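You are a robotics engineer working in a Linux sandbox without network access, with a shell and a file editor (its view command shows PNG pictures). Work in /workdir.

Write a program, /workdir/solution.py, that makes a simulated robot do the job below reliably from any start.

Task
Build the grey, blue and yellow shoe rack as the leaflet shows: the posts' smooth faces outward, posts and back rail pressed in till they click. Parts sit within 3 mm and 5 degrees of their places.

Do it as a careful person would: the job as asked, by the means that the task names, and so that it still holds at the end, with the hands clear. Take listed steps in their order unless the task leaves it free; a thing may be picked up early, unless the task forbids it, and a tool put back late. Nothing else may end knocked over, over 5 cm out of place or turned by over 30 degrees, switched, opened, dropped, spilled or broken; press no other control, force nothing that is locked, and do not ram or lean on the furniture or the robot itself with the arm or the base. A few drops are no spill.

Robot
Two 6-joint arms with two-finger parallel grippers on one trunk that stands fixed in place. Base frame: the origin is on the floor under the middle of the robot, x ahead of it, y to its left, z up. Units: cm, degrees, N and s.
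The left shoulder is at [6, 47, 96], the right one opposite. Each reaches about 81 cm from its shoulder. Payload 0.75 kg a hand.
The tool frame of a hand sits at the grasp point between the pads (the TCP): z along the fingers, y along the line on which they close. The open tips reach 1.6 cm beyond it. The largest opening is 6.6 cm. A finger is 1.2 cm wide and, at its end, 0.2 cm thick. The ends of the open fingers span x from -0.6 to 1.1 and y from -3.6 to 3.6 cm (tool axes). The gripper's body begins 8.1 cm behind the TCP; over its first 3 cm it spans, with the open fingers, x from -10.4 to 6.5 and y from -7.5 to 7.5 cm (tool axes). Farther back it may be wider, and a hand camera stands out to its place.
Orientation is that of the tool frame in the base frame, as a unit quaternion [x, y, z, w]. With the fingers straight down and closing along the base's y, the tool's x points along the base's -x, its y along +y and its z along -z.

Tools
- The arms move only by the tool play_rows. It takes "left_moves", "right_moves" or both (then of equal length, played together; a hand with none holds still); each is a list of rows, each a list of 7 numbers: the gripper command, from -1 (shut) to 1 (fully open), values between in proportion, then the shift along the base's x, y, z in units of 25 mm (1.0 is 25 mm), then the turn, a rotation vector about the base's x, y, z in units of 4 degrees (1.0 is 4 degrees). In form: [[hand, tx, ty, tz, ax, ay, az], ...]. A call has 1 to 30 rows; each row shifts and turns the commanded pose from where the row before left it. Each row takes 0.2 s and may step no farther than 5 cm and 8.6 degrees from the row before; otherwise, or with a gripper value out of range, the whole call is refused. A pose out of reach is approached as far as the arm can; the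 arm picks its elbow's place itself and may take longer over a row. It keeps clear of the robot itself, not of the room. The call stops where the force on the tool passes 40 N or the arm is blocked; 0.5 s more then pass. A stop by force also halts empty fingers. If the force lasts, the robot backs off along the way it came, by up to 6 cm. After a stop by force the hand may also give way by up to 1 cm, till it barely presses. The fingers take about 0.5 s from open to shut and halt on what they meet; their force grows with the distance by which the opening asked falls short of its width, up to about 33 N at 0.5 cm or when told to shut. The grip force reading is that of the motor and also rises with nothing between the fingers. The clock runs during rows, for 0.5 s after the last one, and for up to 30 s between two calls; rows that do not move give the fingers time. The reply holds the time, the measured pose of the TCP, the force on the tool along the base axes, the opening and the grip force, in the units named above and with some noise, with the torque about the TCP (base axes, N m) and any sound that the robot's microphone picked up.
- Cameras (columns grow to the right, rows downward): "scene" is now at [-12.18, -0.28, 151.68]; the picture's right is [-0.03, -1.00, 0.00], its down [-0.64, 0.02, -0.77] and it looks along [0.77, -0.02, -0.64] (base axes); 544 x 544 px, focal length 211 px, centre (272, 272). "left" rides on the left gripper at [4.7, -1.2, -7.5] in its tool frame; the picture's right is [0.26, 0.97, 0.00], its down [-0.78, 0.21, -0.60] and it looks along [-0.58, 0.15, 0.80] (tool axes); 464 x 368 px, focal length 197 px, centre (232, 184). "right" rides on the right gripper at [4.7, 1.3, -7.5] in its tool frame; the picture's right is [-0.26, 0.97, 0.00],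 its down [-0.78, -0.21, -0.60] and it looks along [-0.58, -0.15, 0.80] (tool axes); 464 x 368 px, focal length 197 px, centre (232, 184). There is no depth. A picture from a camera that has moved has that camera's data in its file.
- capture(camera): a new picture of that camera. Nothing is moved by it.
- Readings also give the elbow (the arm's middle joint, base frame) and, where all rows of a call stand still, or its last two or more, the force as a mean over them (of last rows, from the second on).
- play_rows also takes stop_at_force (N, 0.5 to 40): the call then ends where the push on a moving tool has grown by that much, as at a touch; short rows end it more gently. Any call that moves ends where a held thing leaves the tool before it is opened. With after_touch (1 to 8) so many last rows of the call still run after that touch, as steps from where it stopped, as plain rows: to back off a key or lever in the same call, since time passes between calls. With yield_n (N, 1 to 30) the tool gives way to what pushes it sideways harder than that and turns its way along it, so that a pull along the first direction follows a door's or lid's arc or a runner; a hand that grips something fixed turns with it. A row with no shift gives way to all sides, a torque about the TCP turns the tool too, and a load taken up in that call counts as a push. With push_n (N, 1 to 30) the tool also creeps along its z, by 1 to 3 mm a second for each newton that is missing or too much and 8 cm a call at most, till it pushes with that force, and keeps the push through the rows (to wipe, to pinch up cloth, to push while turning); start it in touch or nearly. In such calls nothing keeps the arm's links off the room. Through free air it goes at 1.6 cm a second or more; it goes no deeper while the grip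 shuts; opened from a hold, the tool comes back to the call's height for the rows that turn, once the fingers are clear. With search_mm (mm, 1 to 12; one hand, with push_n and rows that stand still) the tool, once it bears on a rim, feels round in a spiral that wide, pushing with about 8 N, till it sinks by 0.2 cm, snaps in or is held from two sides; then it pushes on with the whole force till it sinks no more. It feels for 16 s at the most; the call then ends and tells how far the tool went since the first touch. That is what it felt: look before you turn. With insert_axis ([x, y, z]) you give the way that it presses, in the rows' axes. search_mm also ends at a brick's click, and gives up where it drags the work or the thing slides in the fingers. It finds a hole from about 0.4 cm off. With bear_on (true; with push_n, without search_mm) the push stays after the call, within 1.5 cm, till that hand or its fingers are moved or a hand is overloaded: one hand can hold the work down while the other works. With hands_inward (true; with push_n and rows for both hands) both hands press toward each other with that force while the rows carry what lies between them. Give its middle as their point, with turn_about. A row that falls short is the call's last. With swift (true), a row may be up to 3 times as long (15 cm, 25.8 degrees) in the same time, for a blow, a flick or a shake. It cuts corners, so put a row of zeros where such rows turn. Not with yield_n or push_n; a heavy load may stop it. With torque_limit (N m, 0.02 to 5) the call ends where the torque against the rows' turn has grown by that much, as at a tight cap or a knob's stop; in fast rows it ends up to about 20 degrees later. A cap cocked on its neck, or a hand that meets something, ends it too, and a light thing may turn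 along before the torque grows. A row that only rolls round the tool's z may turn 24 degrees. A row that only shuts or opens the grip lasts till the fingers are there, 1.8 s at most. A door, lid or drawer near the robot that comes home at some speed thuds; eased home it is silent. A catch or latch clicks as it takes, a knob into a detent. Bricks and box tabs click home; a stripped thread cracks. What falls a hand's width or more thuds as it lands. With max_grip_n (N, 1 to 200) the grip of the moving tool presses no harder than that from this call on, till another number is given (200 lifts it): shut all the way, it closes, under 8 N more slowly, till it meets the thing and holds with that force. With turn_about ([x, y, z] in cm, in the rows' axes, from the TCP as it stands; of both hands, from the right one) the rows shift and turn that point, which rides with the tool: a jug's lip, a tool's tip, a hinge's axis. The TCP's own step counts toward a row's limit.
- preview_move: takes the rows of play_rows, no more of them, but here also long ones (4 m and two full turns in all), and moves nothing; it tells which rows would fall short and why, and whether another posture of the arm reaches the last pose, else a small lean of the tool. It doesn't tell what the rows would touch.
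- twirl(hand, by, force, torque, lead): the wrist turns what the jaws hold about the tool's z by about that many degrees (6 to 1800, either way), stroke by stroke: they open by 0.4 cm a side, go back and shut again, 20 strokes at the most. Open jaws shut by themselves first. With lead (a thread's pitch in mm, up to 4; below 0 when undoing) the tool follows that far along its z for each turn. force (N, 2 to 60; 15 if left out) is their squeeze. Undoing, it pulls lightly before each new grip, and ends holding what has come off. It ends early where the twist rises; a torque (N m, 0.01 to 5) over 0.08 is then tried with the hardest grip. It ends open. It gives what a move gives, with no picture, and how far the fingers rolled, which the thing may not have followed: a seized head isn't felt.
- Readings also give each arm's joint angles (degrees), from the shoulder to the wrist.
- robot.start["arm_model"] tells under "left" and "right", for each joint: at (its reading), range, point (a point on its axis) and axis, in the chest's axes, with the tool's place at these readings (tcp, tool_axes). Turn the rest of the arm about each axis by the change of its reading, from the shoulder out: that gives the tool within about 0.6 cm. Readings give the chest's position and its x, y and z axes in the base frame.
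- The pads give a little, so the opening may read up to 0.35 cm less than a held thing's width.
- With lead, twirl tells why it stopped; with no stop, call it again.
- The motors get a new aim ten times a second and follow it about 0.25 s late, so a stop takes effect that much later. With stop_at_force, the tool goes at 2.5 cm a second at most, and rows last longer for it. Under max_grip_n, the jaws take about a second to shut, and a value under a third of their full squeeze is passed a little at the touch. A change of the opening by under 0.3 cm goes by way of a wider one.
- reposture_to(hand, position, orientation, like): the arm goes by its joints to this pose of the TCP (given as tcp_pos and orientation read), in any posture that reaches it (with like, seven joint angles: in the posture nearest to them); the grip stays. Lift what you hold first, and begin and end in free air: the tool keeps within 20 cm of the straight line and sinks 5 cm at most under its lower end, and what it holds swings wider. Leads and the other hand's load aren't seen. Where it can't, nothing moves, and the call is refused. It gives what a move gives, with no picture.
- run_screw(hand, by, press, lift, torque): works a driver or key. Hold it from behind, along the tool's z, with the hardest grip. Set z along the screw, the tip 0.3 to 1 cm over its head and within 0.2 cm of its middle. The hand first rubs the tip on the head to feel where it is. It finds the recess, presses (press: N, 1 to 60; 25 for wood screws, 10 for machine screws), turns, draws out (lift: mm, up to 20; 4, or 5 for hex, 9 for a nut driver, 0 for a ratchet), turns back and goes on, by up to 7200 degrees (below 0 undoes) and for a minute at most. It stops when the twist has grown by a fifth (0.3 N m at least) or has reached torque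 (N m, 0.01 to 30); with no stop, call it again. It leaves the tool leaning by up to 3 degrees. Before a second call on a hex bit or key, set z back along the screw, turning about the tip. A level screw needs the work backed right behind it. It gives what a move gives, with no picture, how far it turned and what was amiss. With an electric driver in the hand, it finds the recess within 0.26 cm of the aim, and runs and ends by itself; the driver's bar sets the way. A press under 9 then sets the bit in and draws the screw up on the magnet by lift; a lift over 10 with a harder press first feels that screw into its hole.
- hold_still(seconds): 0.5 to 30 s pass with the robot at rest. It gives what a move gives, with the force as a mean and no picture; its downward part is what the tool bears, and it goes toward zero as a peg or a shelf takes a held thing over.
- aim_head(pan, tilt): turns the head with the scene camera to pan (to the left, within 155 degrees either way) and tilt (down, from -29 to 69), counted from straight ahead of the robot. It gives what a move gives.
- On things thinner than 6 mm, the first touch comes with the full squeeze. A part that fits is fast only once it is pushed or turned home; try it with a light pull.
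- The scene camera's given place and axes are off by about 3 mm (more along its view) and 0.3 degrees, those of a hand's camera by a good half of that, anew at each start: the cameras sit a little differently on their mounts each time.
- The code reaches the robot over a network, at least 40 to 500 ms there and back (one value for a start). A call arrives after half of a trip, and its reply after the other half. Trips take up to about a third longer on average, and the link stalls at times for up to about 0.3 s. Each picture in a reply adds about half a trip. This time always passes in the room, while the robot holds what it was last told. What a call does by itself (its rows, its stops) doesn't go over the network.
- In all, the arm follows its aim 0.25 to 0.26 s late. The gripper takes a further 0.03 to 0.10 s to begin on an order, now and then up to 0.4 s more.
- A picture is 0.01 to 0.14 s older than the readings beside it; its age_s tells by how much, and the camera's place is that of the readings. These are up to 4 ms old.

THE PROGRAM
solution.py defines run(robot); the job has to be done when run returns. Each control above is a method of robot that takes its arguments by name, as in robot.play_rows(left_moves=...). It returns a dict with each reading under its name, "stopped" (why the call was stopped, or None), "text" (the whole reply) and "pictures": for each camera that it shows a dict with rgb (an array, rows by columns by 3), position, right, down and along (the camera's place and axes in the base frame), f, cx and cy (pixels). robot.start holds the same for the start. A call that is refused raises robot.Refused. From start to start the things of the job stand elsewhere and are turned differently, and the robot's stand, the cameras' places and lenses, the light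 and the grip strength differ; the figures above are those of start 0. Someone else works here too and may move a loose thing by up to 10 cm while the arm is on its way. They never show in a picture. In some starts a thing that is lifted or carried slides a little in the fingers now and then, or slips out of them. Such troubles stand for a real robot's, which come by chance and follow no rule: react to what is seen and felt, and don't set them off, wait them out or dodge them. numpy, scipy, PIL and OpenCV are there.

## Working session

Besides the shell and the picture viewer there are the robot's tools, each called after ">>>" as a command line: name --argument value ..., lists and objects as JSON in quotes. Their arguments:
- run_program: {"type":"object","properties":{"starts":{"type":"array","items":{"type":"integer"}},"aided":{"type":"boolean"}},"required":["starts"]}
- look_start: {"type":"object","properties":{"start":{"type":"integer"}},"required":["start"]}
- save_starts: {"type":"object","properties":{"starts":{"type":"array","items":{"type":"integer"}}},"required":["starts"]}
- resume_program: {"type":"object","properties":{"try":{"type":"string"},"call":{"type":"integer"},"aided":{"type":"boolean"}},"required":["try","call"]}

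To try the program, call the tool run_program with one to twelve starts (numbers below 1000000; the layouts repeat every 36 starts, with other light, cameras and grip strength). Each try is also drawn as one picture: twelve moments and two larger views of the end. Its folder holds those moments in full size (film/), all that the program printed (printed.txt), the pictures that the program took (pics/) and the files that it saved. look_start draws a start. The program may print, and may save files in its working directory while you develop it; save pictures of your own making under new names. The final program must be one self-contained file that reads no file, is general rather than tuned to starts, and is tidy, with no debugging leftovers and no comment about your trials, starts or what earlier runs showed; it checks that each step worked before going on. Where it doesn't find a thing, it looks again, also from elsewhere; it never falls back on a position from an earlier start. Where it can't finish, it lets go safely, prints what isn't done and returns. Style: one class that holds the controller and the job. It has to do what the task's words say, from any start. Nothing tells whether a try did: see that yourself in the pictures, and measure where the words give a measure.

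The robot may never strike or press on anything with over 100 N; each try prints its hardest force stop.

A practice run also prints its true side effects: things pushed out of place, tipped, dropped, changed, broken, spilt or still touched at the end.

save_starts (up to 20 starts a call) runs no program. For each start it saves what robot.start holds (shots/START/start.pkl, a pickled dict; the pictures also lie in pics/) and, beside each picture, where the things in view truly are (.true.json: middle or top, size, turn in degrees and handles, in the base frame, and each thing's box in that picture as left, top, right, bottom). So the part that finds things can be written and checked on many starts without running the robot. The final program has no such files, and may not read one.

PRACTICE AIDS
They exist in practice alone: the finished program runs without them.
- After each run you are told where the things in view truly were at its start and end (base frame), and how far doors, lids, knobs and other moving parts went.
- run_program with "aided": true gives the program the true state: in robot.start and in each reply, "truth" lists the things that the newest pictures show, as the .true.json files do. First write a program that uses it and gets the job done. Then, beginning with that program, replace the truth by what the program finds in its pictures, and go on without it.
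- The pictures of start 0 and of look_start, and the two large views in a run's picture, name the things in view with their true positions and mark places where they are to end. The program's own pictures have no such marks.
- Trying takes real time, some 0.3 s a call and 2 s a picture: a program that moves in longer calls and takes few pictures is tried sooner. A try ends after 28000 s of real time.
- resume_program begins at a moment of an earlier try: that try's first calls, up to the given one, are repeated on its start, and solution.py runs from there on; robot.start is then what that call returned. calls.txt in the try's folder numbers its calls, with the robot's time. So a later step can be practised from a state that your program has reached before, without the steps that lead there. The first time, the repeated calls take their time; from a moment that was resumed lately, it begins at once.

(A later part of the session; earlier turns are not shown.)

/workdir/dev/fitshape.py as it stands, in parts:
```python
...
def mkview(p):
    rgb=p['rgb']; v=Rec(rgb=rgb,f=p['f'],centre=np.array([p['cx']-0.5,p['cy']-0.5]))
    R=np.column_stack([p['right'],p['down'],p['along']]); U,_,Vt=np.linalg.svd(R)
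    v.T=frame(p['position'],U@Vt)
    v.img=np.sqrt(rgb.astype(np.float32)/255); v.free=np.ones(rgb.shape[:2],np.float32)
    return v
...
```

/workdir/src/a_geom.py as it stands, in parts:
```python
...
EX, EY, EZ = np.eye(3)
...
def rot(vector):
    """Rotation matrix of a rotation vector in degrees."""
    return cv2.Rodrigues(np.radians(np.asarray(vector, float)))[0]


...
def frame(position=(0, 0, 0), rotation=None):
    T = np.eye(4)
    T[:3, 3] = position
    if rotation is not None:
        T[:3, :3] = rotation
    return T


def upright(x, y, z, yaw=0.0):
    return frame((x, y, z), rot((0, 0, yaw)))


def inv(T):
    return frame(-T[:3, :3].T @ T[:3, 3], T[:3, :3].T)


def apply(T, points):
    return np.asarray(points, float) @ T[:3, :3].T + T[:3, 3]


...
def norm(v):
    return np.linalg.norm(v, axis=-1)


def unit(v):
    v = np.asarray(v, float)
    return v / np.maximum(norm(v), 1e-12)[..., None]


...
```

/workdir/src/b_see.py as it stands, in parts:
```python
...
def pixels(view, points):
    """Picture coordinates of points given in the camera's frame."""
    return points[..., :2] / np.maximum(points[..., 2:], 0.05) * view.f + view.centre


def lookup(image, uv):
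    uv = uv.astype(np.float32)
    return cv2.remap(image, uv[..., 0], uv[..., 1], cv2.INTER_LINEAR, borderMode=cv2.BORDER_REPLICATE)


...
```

View /tmp/m.png

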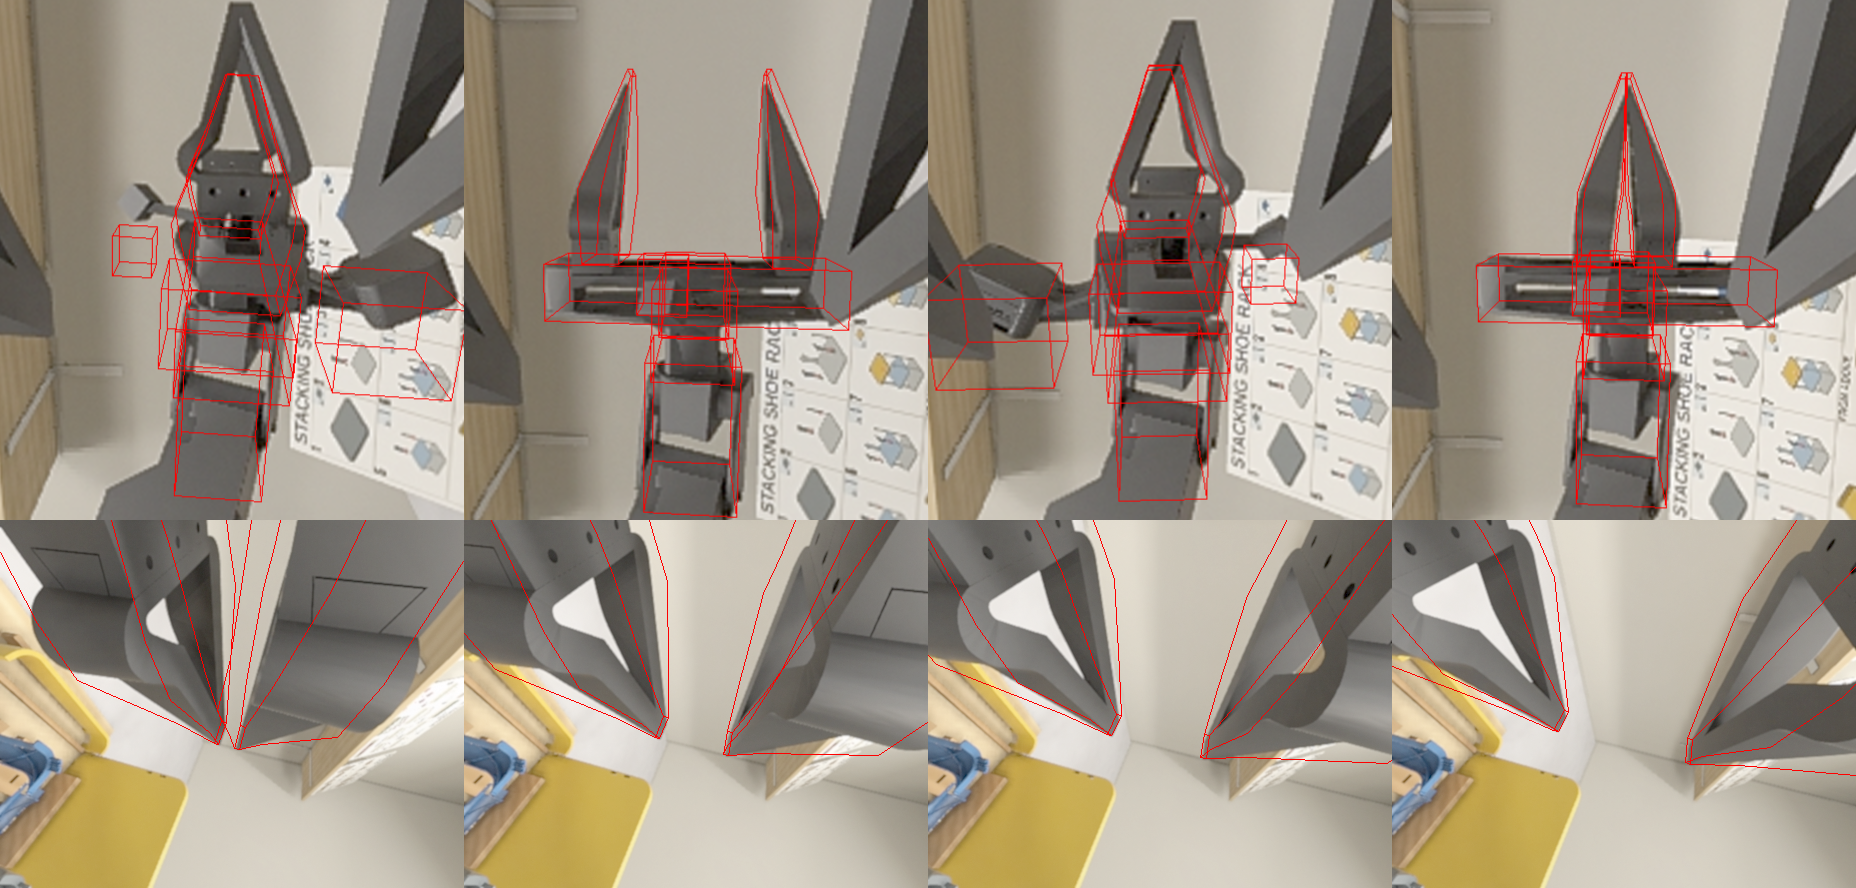

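```bash
cd /workdir; cat > src/c_arm.py <<'E'


# ---------------------------------------------------------------- the arms

SIDES = {'left': -1, 'right': 1}
UPPER, FORE, HAND = np.array([5.95, 0, 30.0]), 30.0, 19.98
# The wrist is kept bent to one side, so that every tool pose has one posture.
LOW = np.array([-80, -75, 42, -172, 12, -172.0])
HIGH = np.array([115, 68, 168, 172, 122, 172.0])


def other(hand):
    return 'left' if hand == 'right' else 'right'


def shoulder(hand):
    return np.array([6.0, -47.0 * SIDES[hand], 96.0])


def spin(axis, angle):
    """Rotation matrices about a coordinate axis for an array of angles in degrees."""
    angle = np.radians(angle)
    R = np.zeros(np.shape(angle) + (3, 3))
    i, j = (axis + 1) % 3, (axis + 2) % 3
    R[..., axis, axis] = 1
    R[..., i, i] = R[..., j, j] = np.cos(angle)
    R[..., j, i] = np.sin(angle)
    R[..., i, j] = -R[..., j, i]
    return R


def links(hand, q):
    """Joint axes, joint places, elbow, wrist and tool pose for joint angles (any leading shape)."""
    q, s = np.asarray(q, float), SIDES[hand]
    waist = spin(2, s * q[..., 0])
    upper = waist @ spin(1, q[..., 1])
    fore = upper @ spin(1, q[..., 2])
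    rolled = fore @ spin(2, s * q[..., 3])
    tool = rolled @ spin(1, q[..., 4]) @ spin(2, s * q[..., 5])
    elbow = shoulder(hand) + upper @ UPPER
    wrist = elbow + FORE * fore[..., 2]
    base = np.broadcast_to(shoulder(hand), elbow.shape)
    axes = np.stack([s * waist[..., 2], waist[..., 1], waist[..., 1], s * fore[..., 2], rolled[..., 1], s * tool[..., 2]], -2)
    places = np.stack([base, base, elbow, wrist, wrist, wrist], -2)
    return Rec(axes=axes, places=places, elbow=elbow, wrist=wrist, T=frame(wrist + HAND * tool[..., 2], tool))


def joints_for(hand, T):
    """Joint angles for tool poses (any leading shape); see slack for whether they can be taken."""
    s, R = SIDES[hand], T[..., :3, :3]
    w = T[..., :3, 3] - HAND * R[..., 2] - shoulder(hand)
    upper, offset = norm(UPPER), np.arctan2(UPPER[0], UPPER[2])
    bend = np.arccos(np.clip((norm(w) ** 2 - upper ** 2 - FORE ** 2) / (2 * upper * FORE), -1, 1))
    waist = np.degrees(np.arctan2(w[..., 1], w[..., 0]))
    lift = np.arctan2(norm(w[..., :2]), w[..., 2]) - np.arctan2(FORE * np.sin(bend), upper + FORE * np.cos(bend))
    M = np.swapaxes(spin(2, waist) @ spin(1, np.degrees(lift + bend)), -1, -2) @ R
    rest = np.degrees([lift - offset, bend + offset, s * np.arctan2(M[..., 1, 2], M[..., 0, 2]),
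                       np.arccos(np.clip(M[..., 2, 2], -1, 1)), s * np.arctan2(M[..., 2, 1], -M[..., 2, 0])])
    return np.stack([s * waist, *rest], -1)


def slack(q):
    """Degrees left to the nearest limit; below zero the posture is out of reach."""
    return np.minimum(q - LOW, HIGH - q).min(-1)
E
python3 - <<'E'
s=open('/workdir/src/a_geom.py').read()
s=s.replace('''    T = np.eye(4)
    T[:3, 3] = position
    if rotation is not None:
        T[:3, :3] = rotation
    return T
''','''    """Pose matrices (any leading shape) of positions and rotations."""
    position, rotation = np.asarray(position, float), np.eye(3) if rotation is None else rotation
    T = np.zeros(np.broadcast_shapes(position.shape[:-1], rotation.shape[:-2]) + (4, 4))
    T[..., :3, :3], T[..., :3, 3], T[..., 3, 3] = rotation, position, 1
    return T
''').replace('''    return frame(-T[:3, :3].T @ T[:3, 3], T[:3, :3].T)
''','''    back = np.swapaxes(T[..., :3, :3], -1, -2)
    return frame(-(back @ T[..., :3, 3:])[..., 0], back)
''').replace('''    return np.asarray(points, float) @ T[:3, :3].T + T[:3, 3]
''','''    """Points moved by a pose; a stack of poses gives a stack of point sets."""
    shift = T[:3, 3] if T.ndim == 2 else T[..., None, :3, 3]
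    return np.asarray(points, float) @ np.swapaxes(T[..., :3, :3], -1, -2) + shift
''')
open('/workdir/src/a_geom.py','w').write(s)
E
cat > /tmp/reach.py <<'E'
exec(open('src/a_geom.py').read()); exec(open('src/c_arm.py').read())
LOW[2]=36
def grip(p,z,y):
    z=unit(z);y=unit(y); return frame(p,np.column_stack([np.cross(y,z),y,z]))
fam={}
for nm,az in (('Wout',180),('Win',0),('T+',90),('T-',-90)):
    a=rot((0,0,az))[:,0]
    fam[nm]=np.array([grip((-.4,0,zg),a*np.cos(np.radians(t))-EZ*np.sin(np.radians(t)),np.cross(EZ,a)) for t in (15,25,35,45) for zg in (6,)])
sites={'C+':upright(11.8,12.3,0,45),'C-':upright(-11.8,12.3,0,135),'S+':upright(12.5,-5.5,0,0),'S-':upright(-12.5,-5.5,0,180)}
B=[(52.9,-1.6),(45.1,-11.5),(51,9.9),(53.1,-4.1),(55.5,-2),(50.5,-7),(44.2,9),(47.5,-11.8),(52.7,-6.3)]
for back in (0,20,45,70,90,110,135,180,-45,-90):
  print('back',back)
  for nm,S in sites.items():
    out=''
    for h in SIDES:
      for f,G in fam.items():
        ok=[]
        for b in B:
            m=np.ones(len(G),bool)
            for z in (76.6,91.4):
                for dz in (0,3):
                    m&=slack(joints_for(h,upright(b[0]-4,b[1],z+dz,back-90)@S@G))>0
            ok.append(m.sum())
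        if sum(ok): out+=f' {h[0]}{f}:'+''.join(map(str,ok))
    print('  ',nm,out)
E
python3 /tmp/reach.py
```

```text
back 0
   C+  lWin:000000100 rWin:040001040 rT+:441444044
   C-  lWin:004000400 lT-:314342412 rWin:010000010
   S+  lWin:204000400 lT+:004000400 rWout:444444444 rWin:020000020 rT+:434444444 rT-:010000000
   S-  lWout:444444444 lWin:001000100 lT+:000000100 lT-:444444444 rWin:340424144 rT-:040004043
back 20
   C+  lWin:003000400 rWin:040002040 rT+:340324344
   C-  lWout:013000400 lWin:004000400 lT-:140424044 rWin:040002041
   S+  lWin:204000400 rWout:444444444 rWin:040004043 rT+:424443423
   S-  lWout:403444234 lT+:002000400 lT-:444444434 rWin:340424144 rT-:440444044
back 45
   C+  lWin:003000400 lT-:000000400 rWin:040002040 rT+:040000020
   C-  lWout:444444444 lWin:002000200 lT-:444444344 rWin:040002040 rT-:030000030
   S+  lWin:001000200 rWout:040000040 rWin:140404044 rT+:330344034
   S-  lWout:240314244 lT+:444444434 lT-:004000400 rWout:040000040 rWin:240404044 rT-:434334433
back 70
   C+  lWin:004000400 lT-:234202420 rWin:040002042
   C-  lWout:413444224 lT+:132000400 lT-:444444444 rWin:040002040 rT-:240324044
   S+  lWin:004000400 rWin:340424044 rT+:443444444
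   S-  lWout:444444444 lT+:444444444 rWout:440444044 rWin:040004043 rT-:421443024
back 90
   C+  lWin:004000400 lT-:414242412 rWin:010000010
   C-  lWout:041002040 lT+:444444444 lT-:404443403 rWin:040001040 rT-:440444244
   S+  lWin:003000400 lT-:000000400 rWin:340424044 rT+:040003241
   S-  lWout:304020400 lT+:444444434 rWout:444444444 rWin:020000010 rT+:010000010 rT-:434444444
back 110
   C+  lWout:034000400 lWin:004000400 lT-:240414044 rWin:040002042
   C-  lWout:443444344 lWin:000000100 lT+:444444444 lT-:003000300 rWout:040004043 rWin:040000040 rT-:001000200
   S+  lWin:000000400 lT-:004000400 rWin:340324244 rT+:010000000
   S-  lWout:004000400 lT+:304340100 rWout:424443424 rT+:040103042 rT-:444444444
back 135
   C+  lWout:444444444 lWin:002000200 lT-:444444344 rWin:040003041 rT-:040000030
   C-  lWout:404444404 lWin:001000300 lT+:444444344 rWout:441444344 rWin:030001020 rT-:434444434
   S+  lWin:000000200 lT-:004110300 rWin:000101020
   S-  lWin:000000200 lT+:301220400 rWout:010000220 rT+:440444044 rT-:440434444
back 180
   C+  lWout:040002041 lT+:444444444 lT-:404443403 rWin:040002040 rT-:440444344
   C-  lWin:004000400 lT+:404343403 rWout:003000400 rT+:440444144 rT-:444444444
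   S+  lWout:444444444 lT-:444444444 rWin:040002040 rT-:040000040
   S-  lWin:003000400 lT+:002000300 rWout:444444444 rWin:010000000 rT+:444444444
back -45
   C+  lWin:003000400 lT+:000000100 rWout:444444444 rWin:030001030 rT+:434444434
   C-  lWin:003000400 lT-:000000300 rWin:040003041 rT+:040000020
   S+  lWout:003000300 lWin:004000400 lT+:442444444 rWout:014000410 rT+:340434044 rT-:441444444
   S-  lWout:000000400 lWin:004000400 lT-:104010200 rWin:000101000
back -90
   C+  lWin:004000400 lT+:404332402 rWout:003000400 rT+:440444344 rT-:444444444
   C-  lWin:000000100 rWin:040002040 rT+:441444044
   S+  lWout:444444444 lWin:000000200 lT+:444444344 rWout:440444044 rWin:010000000 rT-:443444444
   S-  lWin:204000400 lT-:004000400 rWin:040002040 rT+:040000030
```

```bash
cd /workdir; cat > /tmp/col.py <<'E'
exec(open('dev/fitshape.py').read())
import glob,json
np.set_printoptions(precision=2,suppress=True,linewidth=200,sign=' ',floatmode='fixed')
for n in (34,0,1,2,3,4,5,7,8,9,10,11):
    L=pickle.load(open(f'runs/013_start{n}/log.pkl','rb'))
    tr={t['name']:t for l in L for t in l[2]['truth']}
    b=np.array(tr['rack parts board']['centre']); g=np.array(tr['grey rack shelf']['centre'])
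    for i in (0,2,5):
        l=L[i]; v=mkview(l[2]['pictures'][l[1]]); im=cv2.GaussianBlur(v.rgb.astype(np.float32),(0,0),1)
        def col(P):
            uv=pixels(v,apply(inv(v.T),P)); h,w=im.shape[:2]; ok=(uv[:,0]>0)&(uv[:,0]<w)&(uv[:,1]>0)&(uv[:,1]<h)
            if ok.sum()<5: return np.full(3,np.nan)
            c=lookup(im,uv[ok][None])[0]; c=c[c.max(1)>75]
            return np.median(c,0) if len(c) else np.full(3,np.nan)
        rng=np.random.default_rng(0); U=rng.uniform(-1,1,(400,3))*(1,1,0)
        grey=col(g+(0,0,.9)+U*8); table=col(np.r_[b[0]+30,b[1]-8,74]+U*(5,8,0)); wood=col(np.r_[b[0]+13,b[1]+22,74.9]+U*(3,8,0)) if i!=2 else col(np.r_[b[0]-14,b[1]-16,74.9]+U*(2,2,0))
        d=im[(im.max(2)<80)&(im.max(2)>20)]; dark=d.mean(0)
        f=lambda c:'%3.0f %5.2f %5.2f |'%(c[1],np.log(c[2]/c[0]),np.log(c[1]**2/c[0]/c[2]))
        print('%2d %-5s f%.0f'%(n,l[1],v.f),'grey',f(grey),'table',f(table),'wood',f(wood),'dark',f(dark))
E
python3 /tmp/col.py
```

```text
34 scene f251 grey 140  0.06  0.08 | table 195 -0.03  0.03 | wood 180 -0.45  0.19 | dark  59 -0.03  0.05 |
34 right f197 grey 132  0.02  0.04 | table 183 -0.07 -0.01 | wood 165 -0.49  0.15 | dark  30 -0.25  0.06 |
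34 left  f197 grey 139  0.02  0.05 | table 193 -0.07  0.01 | wood 173 -0.48  0.17 | dark  34 -0.22  0.06 |
 0 scene f211 grey 204  0.03  0.08 | table 255 -0.00  0.00 | wood 251 -0.30  0.28 | dark  60 -0.08  0.05 |
 0 right f197 grey 193 -0.04  0.05 | table 239 -0.12 -0.00 | wood 165 -0.46  0.10 | dark  40 -0.31  0.06 |
 0 left  f197 grey 178  0.03  0.09 | table 228 -0.06  0.04 | wood 208 -0.45  0.22 | dark  37 -0.25  0.12 |
 1 scene f225 grey 168  0.11  0.07 | table 223 -0.01  0.04 | wood 214 -0.35  0.19 | dark  59  0.04  0.05 |
 1 right f197 grey 161  0.09  0.09 | table 216 -0.01  0.04 | wood 105  0.62  0.02 | dark  35 -0.18  0.13 |
 1 left  f197 grey 172  0.07  0.06 | table 226 -0.03  0.01 | wood 219 -0.38  0.19 | dark  34 -0.20  0.09 |
 2 scene f247 grey 161 -0.04  0.05 | table 219 -0.12  0.01 | wood 212 -0.49  0.18 | dark  57 -0.14  0.02 |
 2 right f197 grey 155 -0.12  0.05 | table 209 -0.20  0.01 | wood 185 -0.61  0.18 | dark  32 -0.47  0.09 |
 2 left  f197 grey 172 -0.05  0.05 | table 225 -0.13  0.02 | wood 204 -0.55  0.18 | dark  35 -0.35  0.08 |
 3 scene f230 grey 170  0.14  0.02 | table 232  0.04 -0.02 | wood 225 -0.29  0.14 | dark  55  0.07 -0.01 |
 3 right f197 grey 190  0.12  0.00 | table 239  0.02 -0.04 | wood 226 -0.35  0.12 | dark  36 -0.10  0.01 |
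 3 left  f197 grey 164  0.13  0.03 | table 214  0.03 -0.02 | wood 213 -0.16  0.13 | dark  35 -0.10  0.04 |
 4 scene f223 grey 163  0.01  0.04 | table 221 -0.07 -0.00 | wood 204 -0.44  0.16 | dark  58 -0.07  0.01 |
 4 right f197 grey 172  0.09  0.05 | table 225  0.01  0.01 | wood 124  0.12  0.04 | dark  39 -0.14  0.07 |
 4 left  f197 grey 186  0.02  0.07 | table 242 -0.07  0.03 | wood 238 -0.30  0.17 | dark  39 -0.26  0.11 |
 5 scene f260 grey 159 -0.02  0.06 | table 218 -0.10  0.02 | wood 205 -0.49  0.18 | dark  55 -0.10  0.03 |
 5 right f197 grey 177 -0.06  0.04 | table 238 -0.13  0.00 | wood 223 -0.49  0.22 | dark  37 -0.35  0.05 |
 5 left  f197 grey 184 -0.06  0.04 | table 240 -0.13  0.01 | wood 225 -0.47  0.22 | dark  36 -0.37  0.06 |
 7 scene f269 grey 132  0.06  0.05 | table 180 -0.04  0.01 | wood 174 -0.41  0.18 | dark  58 -0.05  0.03 |
 7 right f197 grey 162  0.03  0.05 | table 213 -0.07  0.00 | wood 198 -0.46  0.16 | dark  35 -0.24  0.07 |
 7 left  f197 grey 180  0.10  0.02 | table 234  0.01 -0.03 | wood 208 -0.39  0.13 | dark  38 -0.14  0.02 |
 8 scene f235 grey 151  0.01  0.01 | table 211 -0.08 -0.04 | wood 191 -0.45  0.11 | dark  56 -0.08 -0.03 |
 8 right f197 grey 132  0.04  0.01 | table 180 -0.05 -0.03 | wood 187 -0.44  0.15 | dark  31 -0.23  0.02 |
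 8 left  f197 grey 177  0.11  0.06 | table 236  0.02  0.02 | wood 220 -0.32  0.21 | dark  37 -0.15  0.09 |
 9 scene f210 grey 145 -0.00  0.09 | table 194 -0.10  0.04 | wood 185 -0.50  0.21 | dark  58 -0.09  0.06 |
 9 right f197 grey 163 -0.01  0.07 | table 221 -0.10  0.03 | wood 190 -0.51  0.18 | dark  38 -0.27  0.09 |
 9 left  f197 grey 177 -0.00  0.09 | table 222 -0.08  0.05 | wood 200 -0.47  0.21 | dark  38 -0.28  0.12 |
10 scene f224 grey 159 -0.05  0.04 | table 210 -0.14  0.01 | wood 202 -0.41  0.18 | dark  56 -0.15  0.01 |
10 right f197 grey 169 -0.03  0.02 | table 203 -0.55  0.27 | wood 128  0.31  0.06 | dark  35 -0.33  0.03 |
10 left  f197 grey 178 -0.07  0.03 | table 225 -0.15 -0.01 | wood 220 -0.45  0.18 | dark  35 -0.39  0.05 |
11 scene f244 grey 145  0.05  0.04 | table 202 -0.05 -0.02 | wood 144 -0.04 -0.00 | dark  58 -0.03 -0.01 |
11 right f197 grey nan   nan   nan | table 168 -0.06 -0.02 | wood 150 -0.47  0.15 | dark  31 -0.22  0.03 |
11 left  f197 grey 124  0.02  0.06 | table 173 -0.07  0.00 | wood 159 -0.42  0.16 | dark  31 -0.28  0.08 |
```

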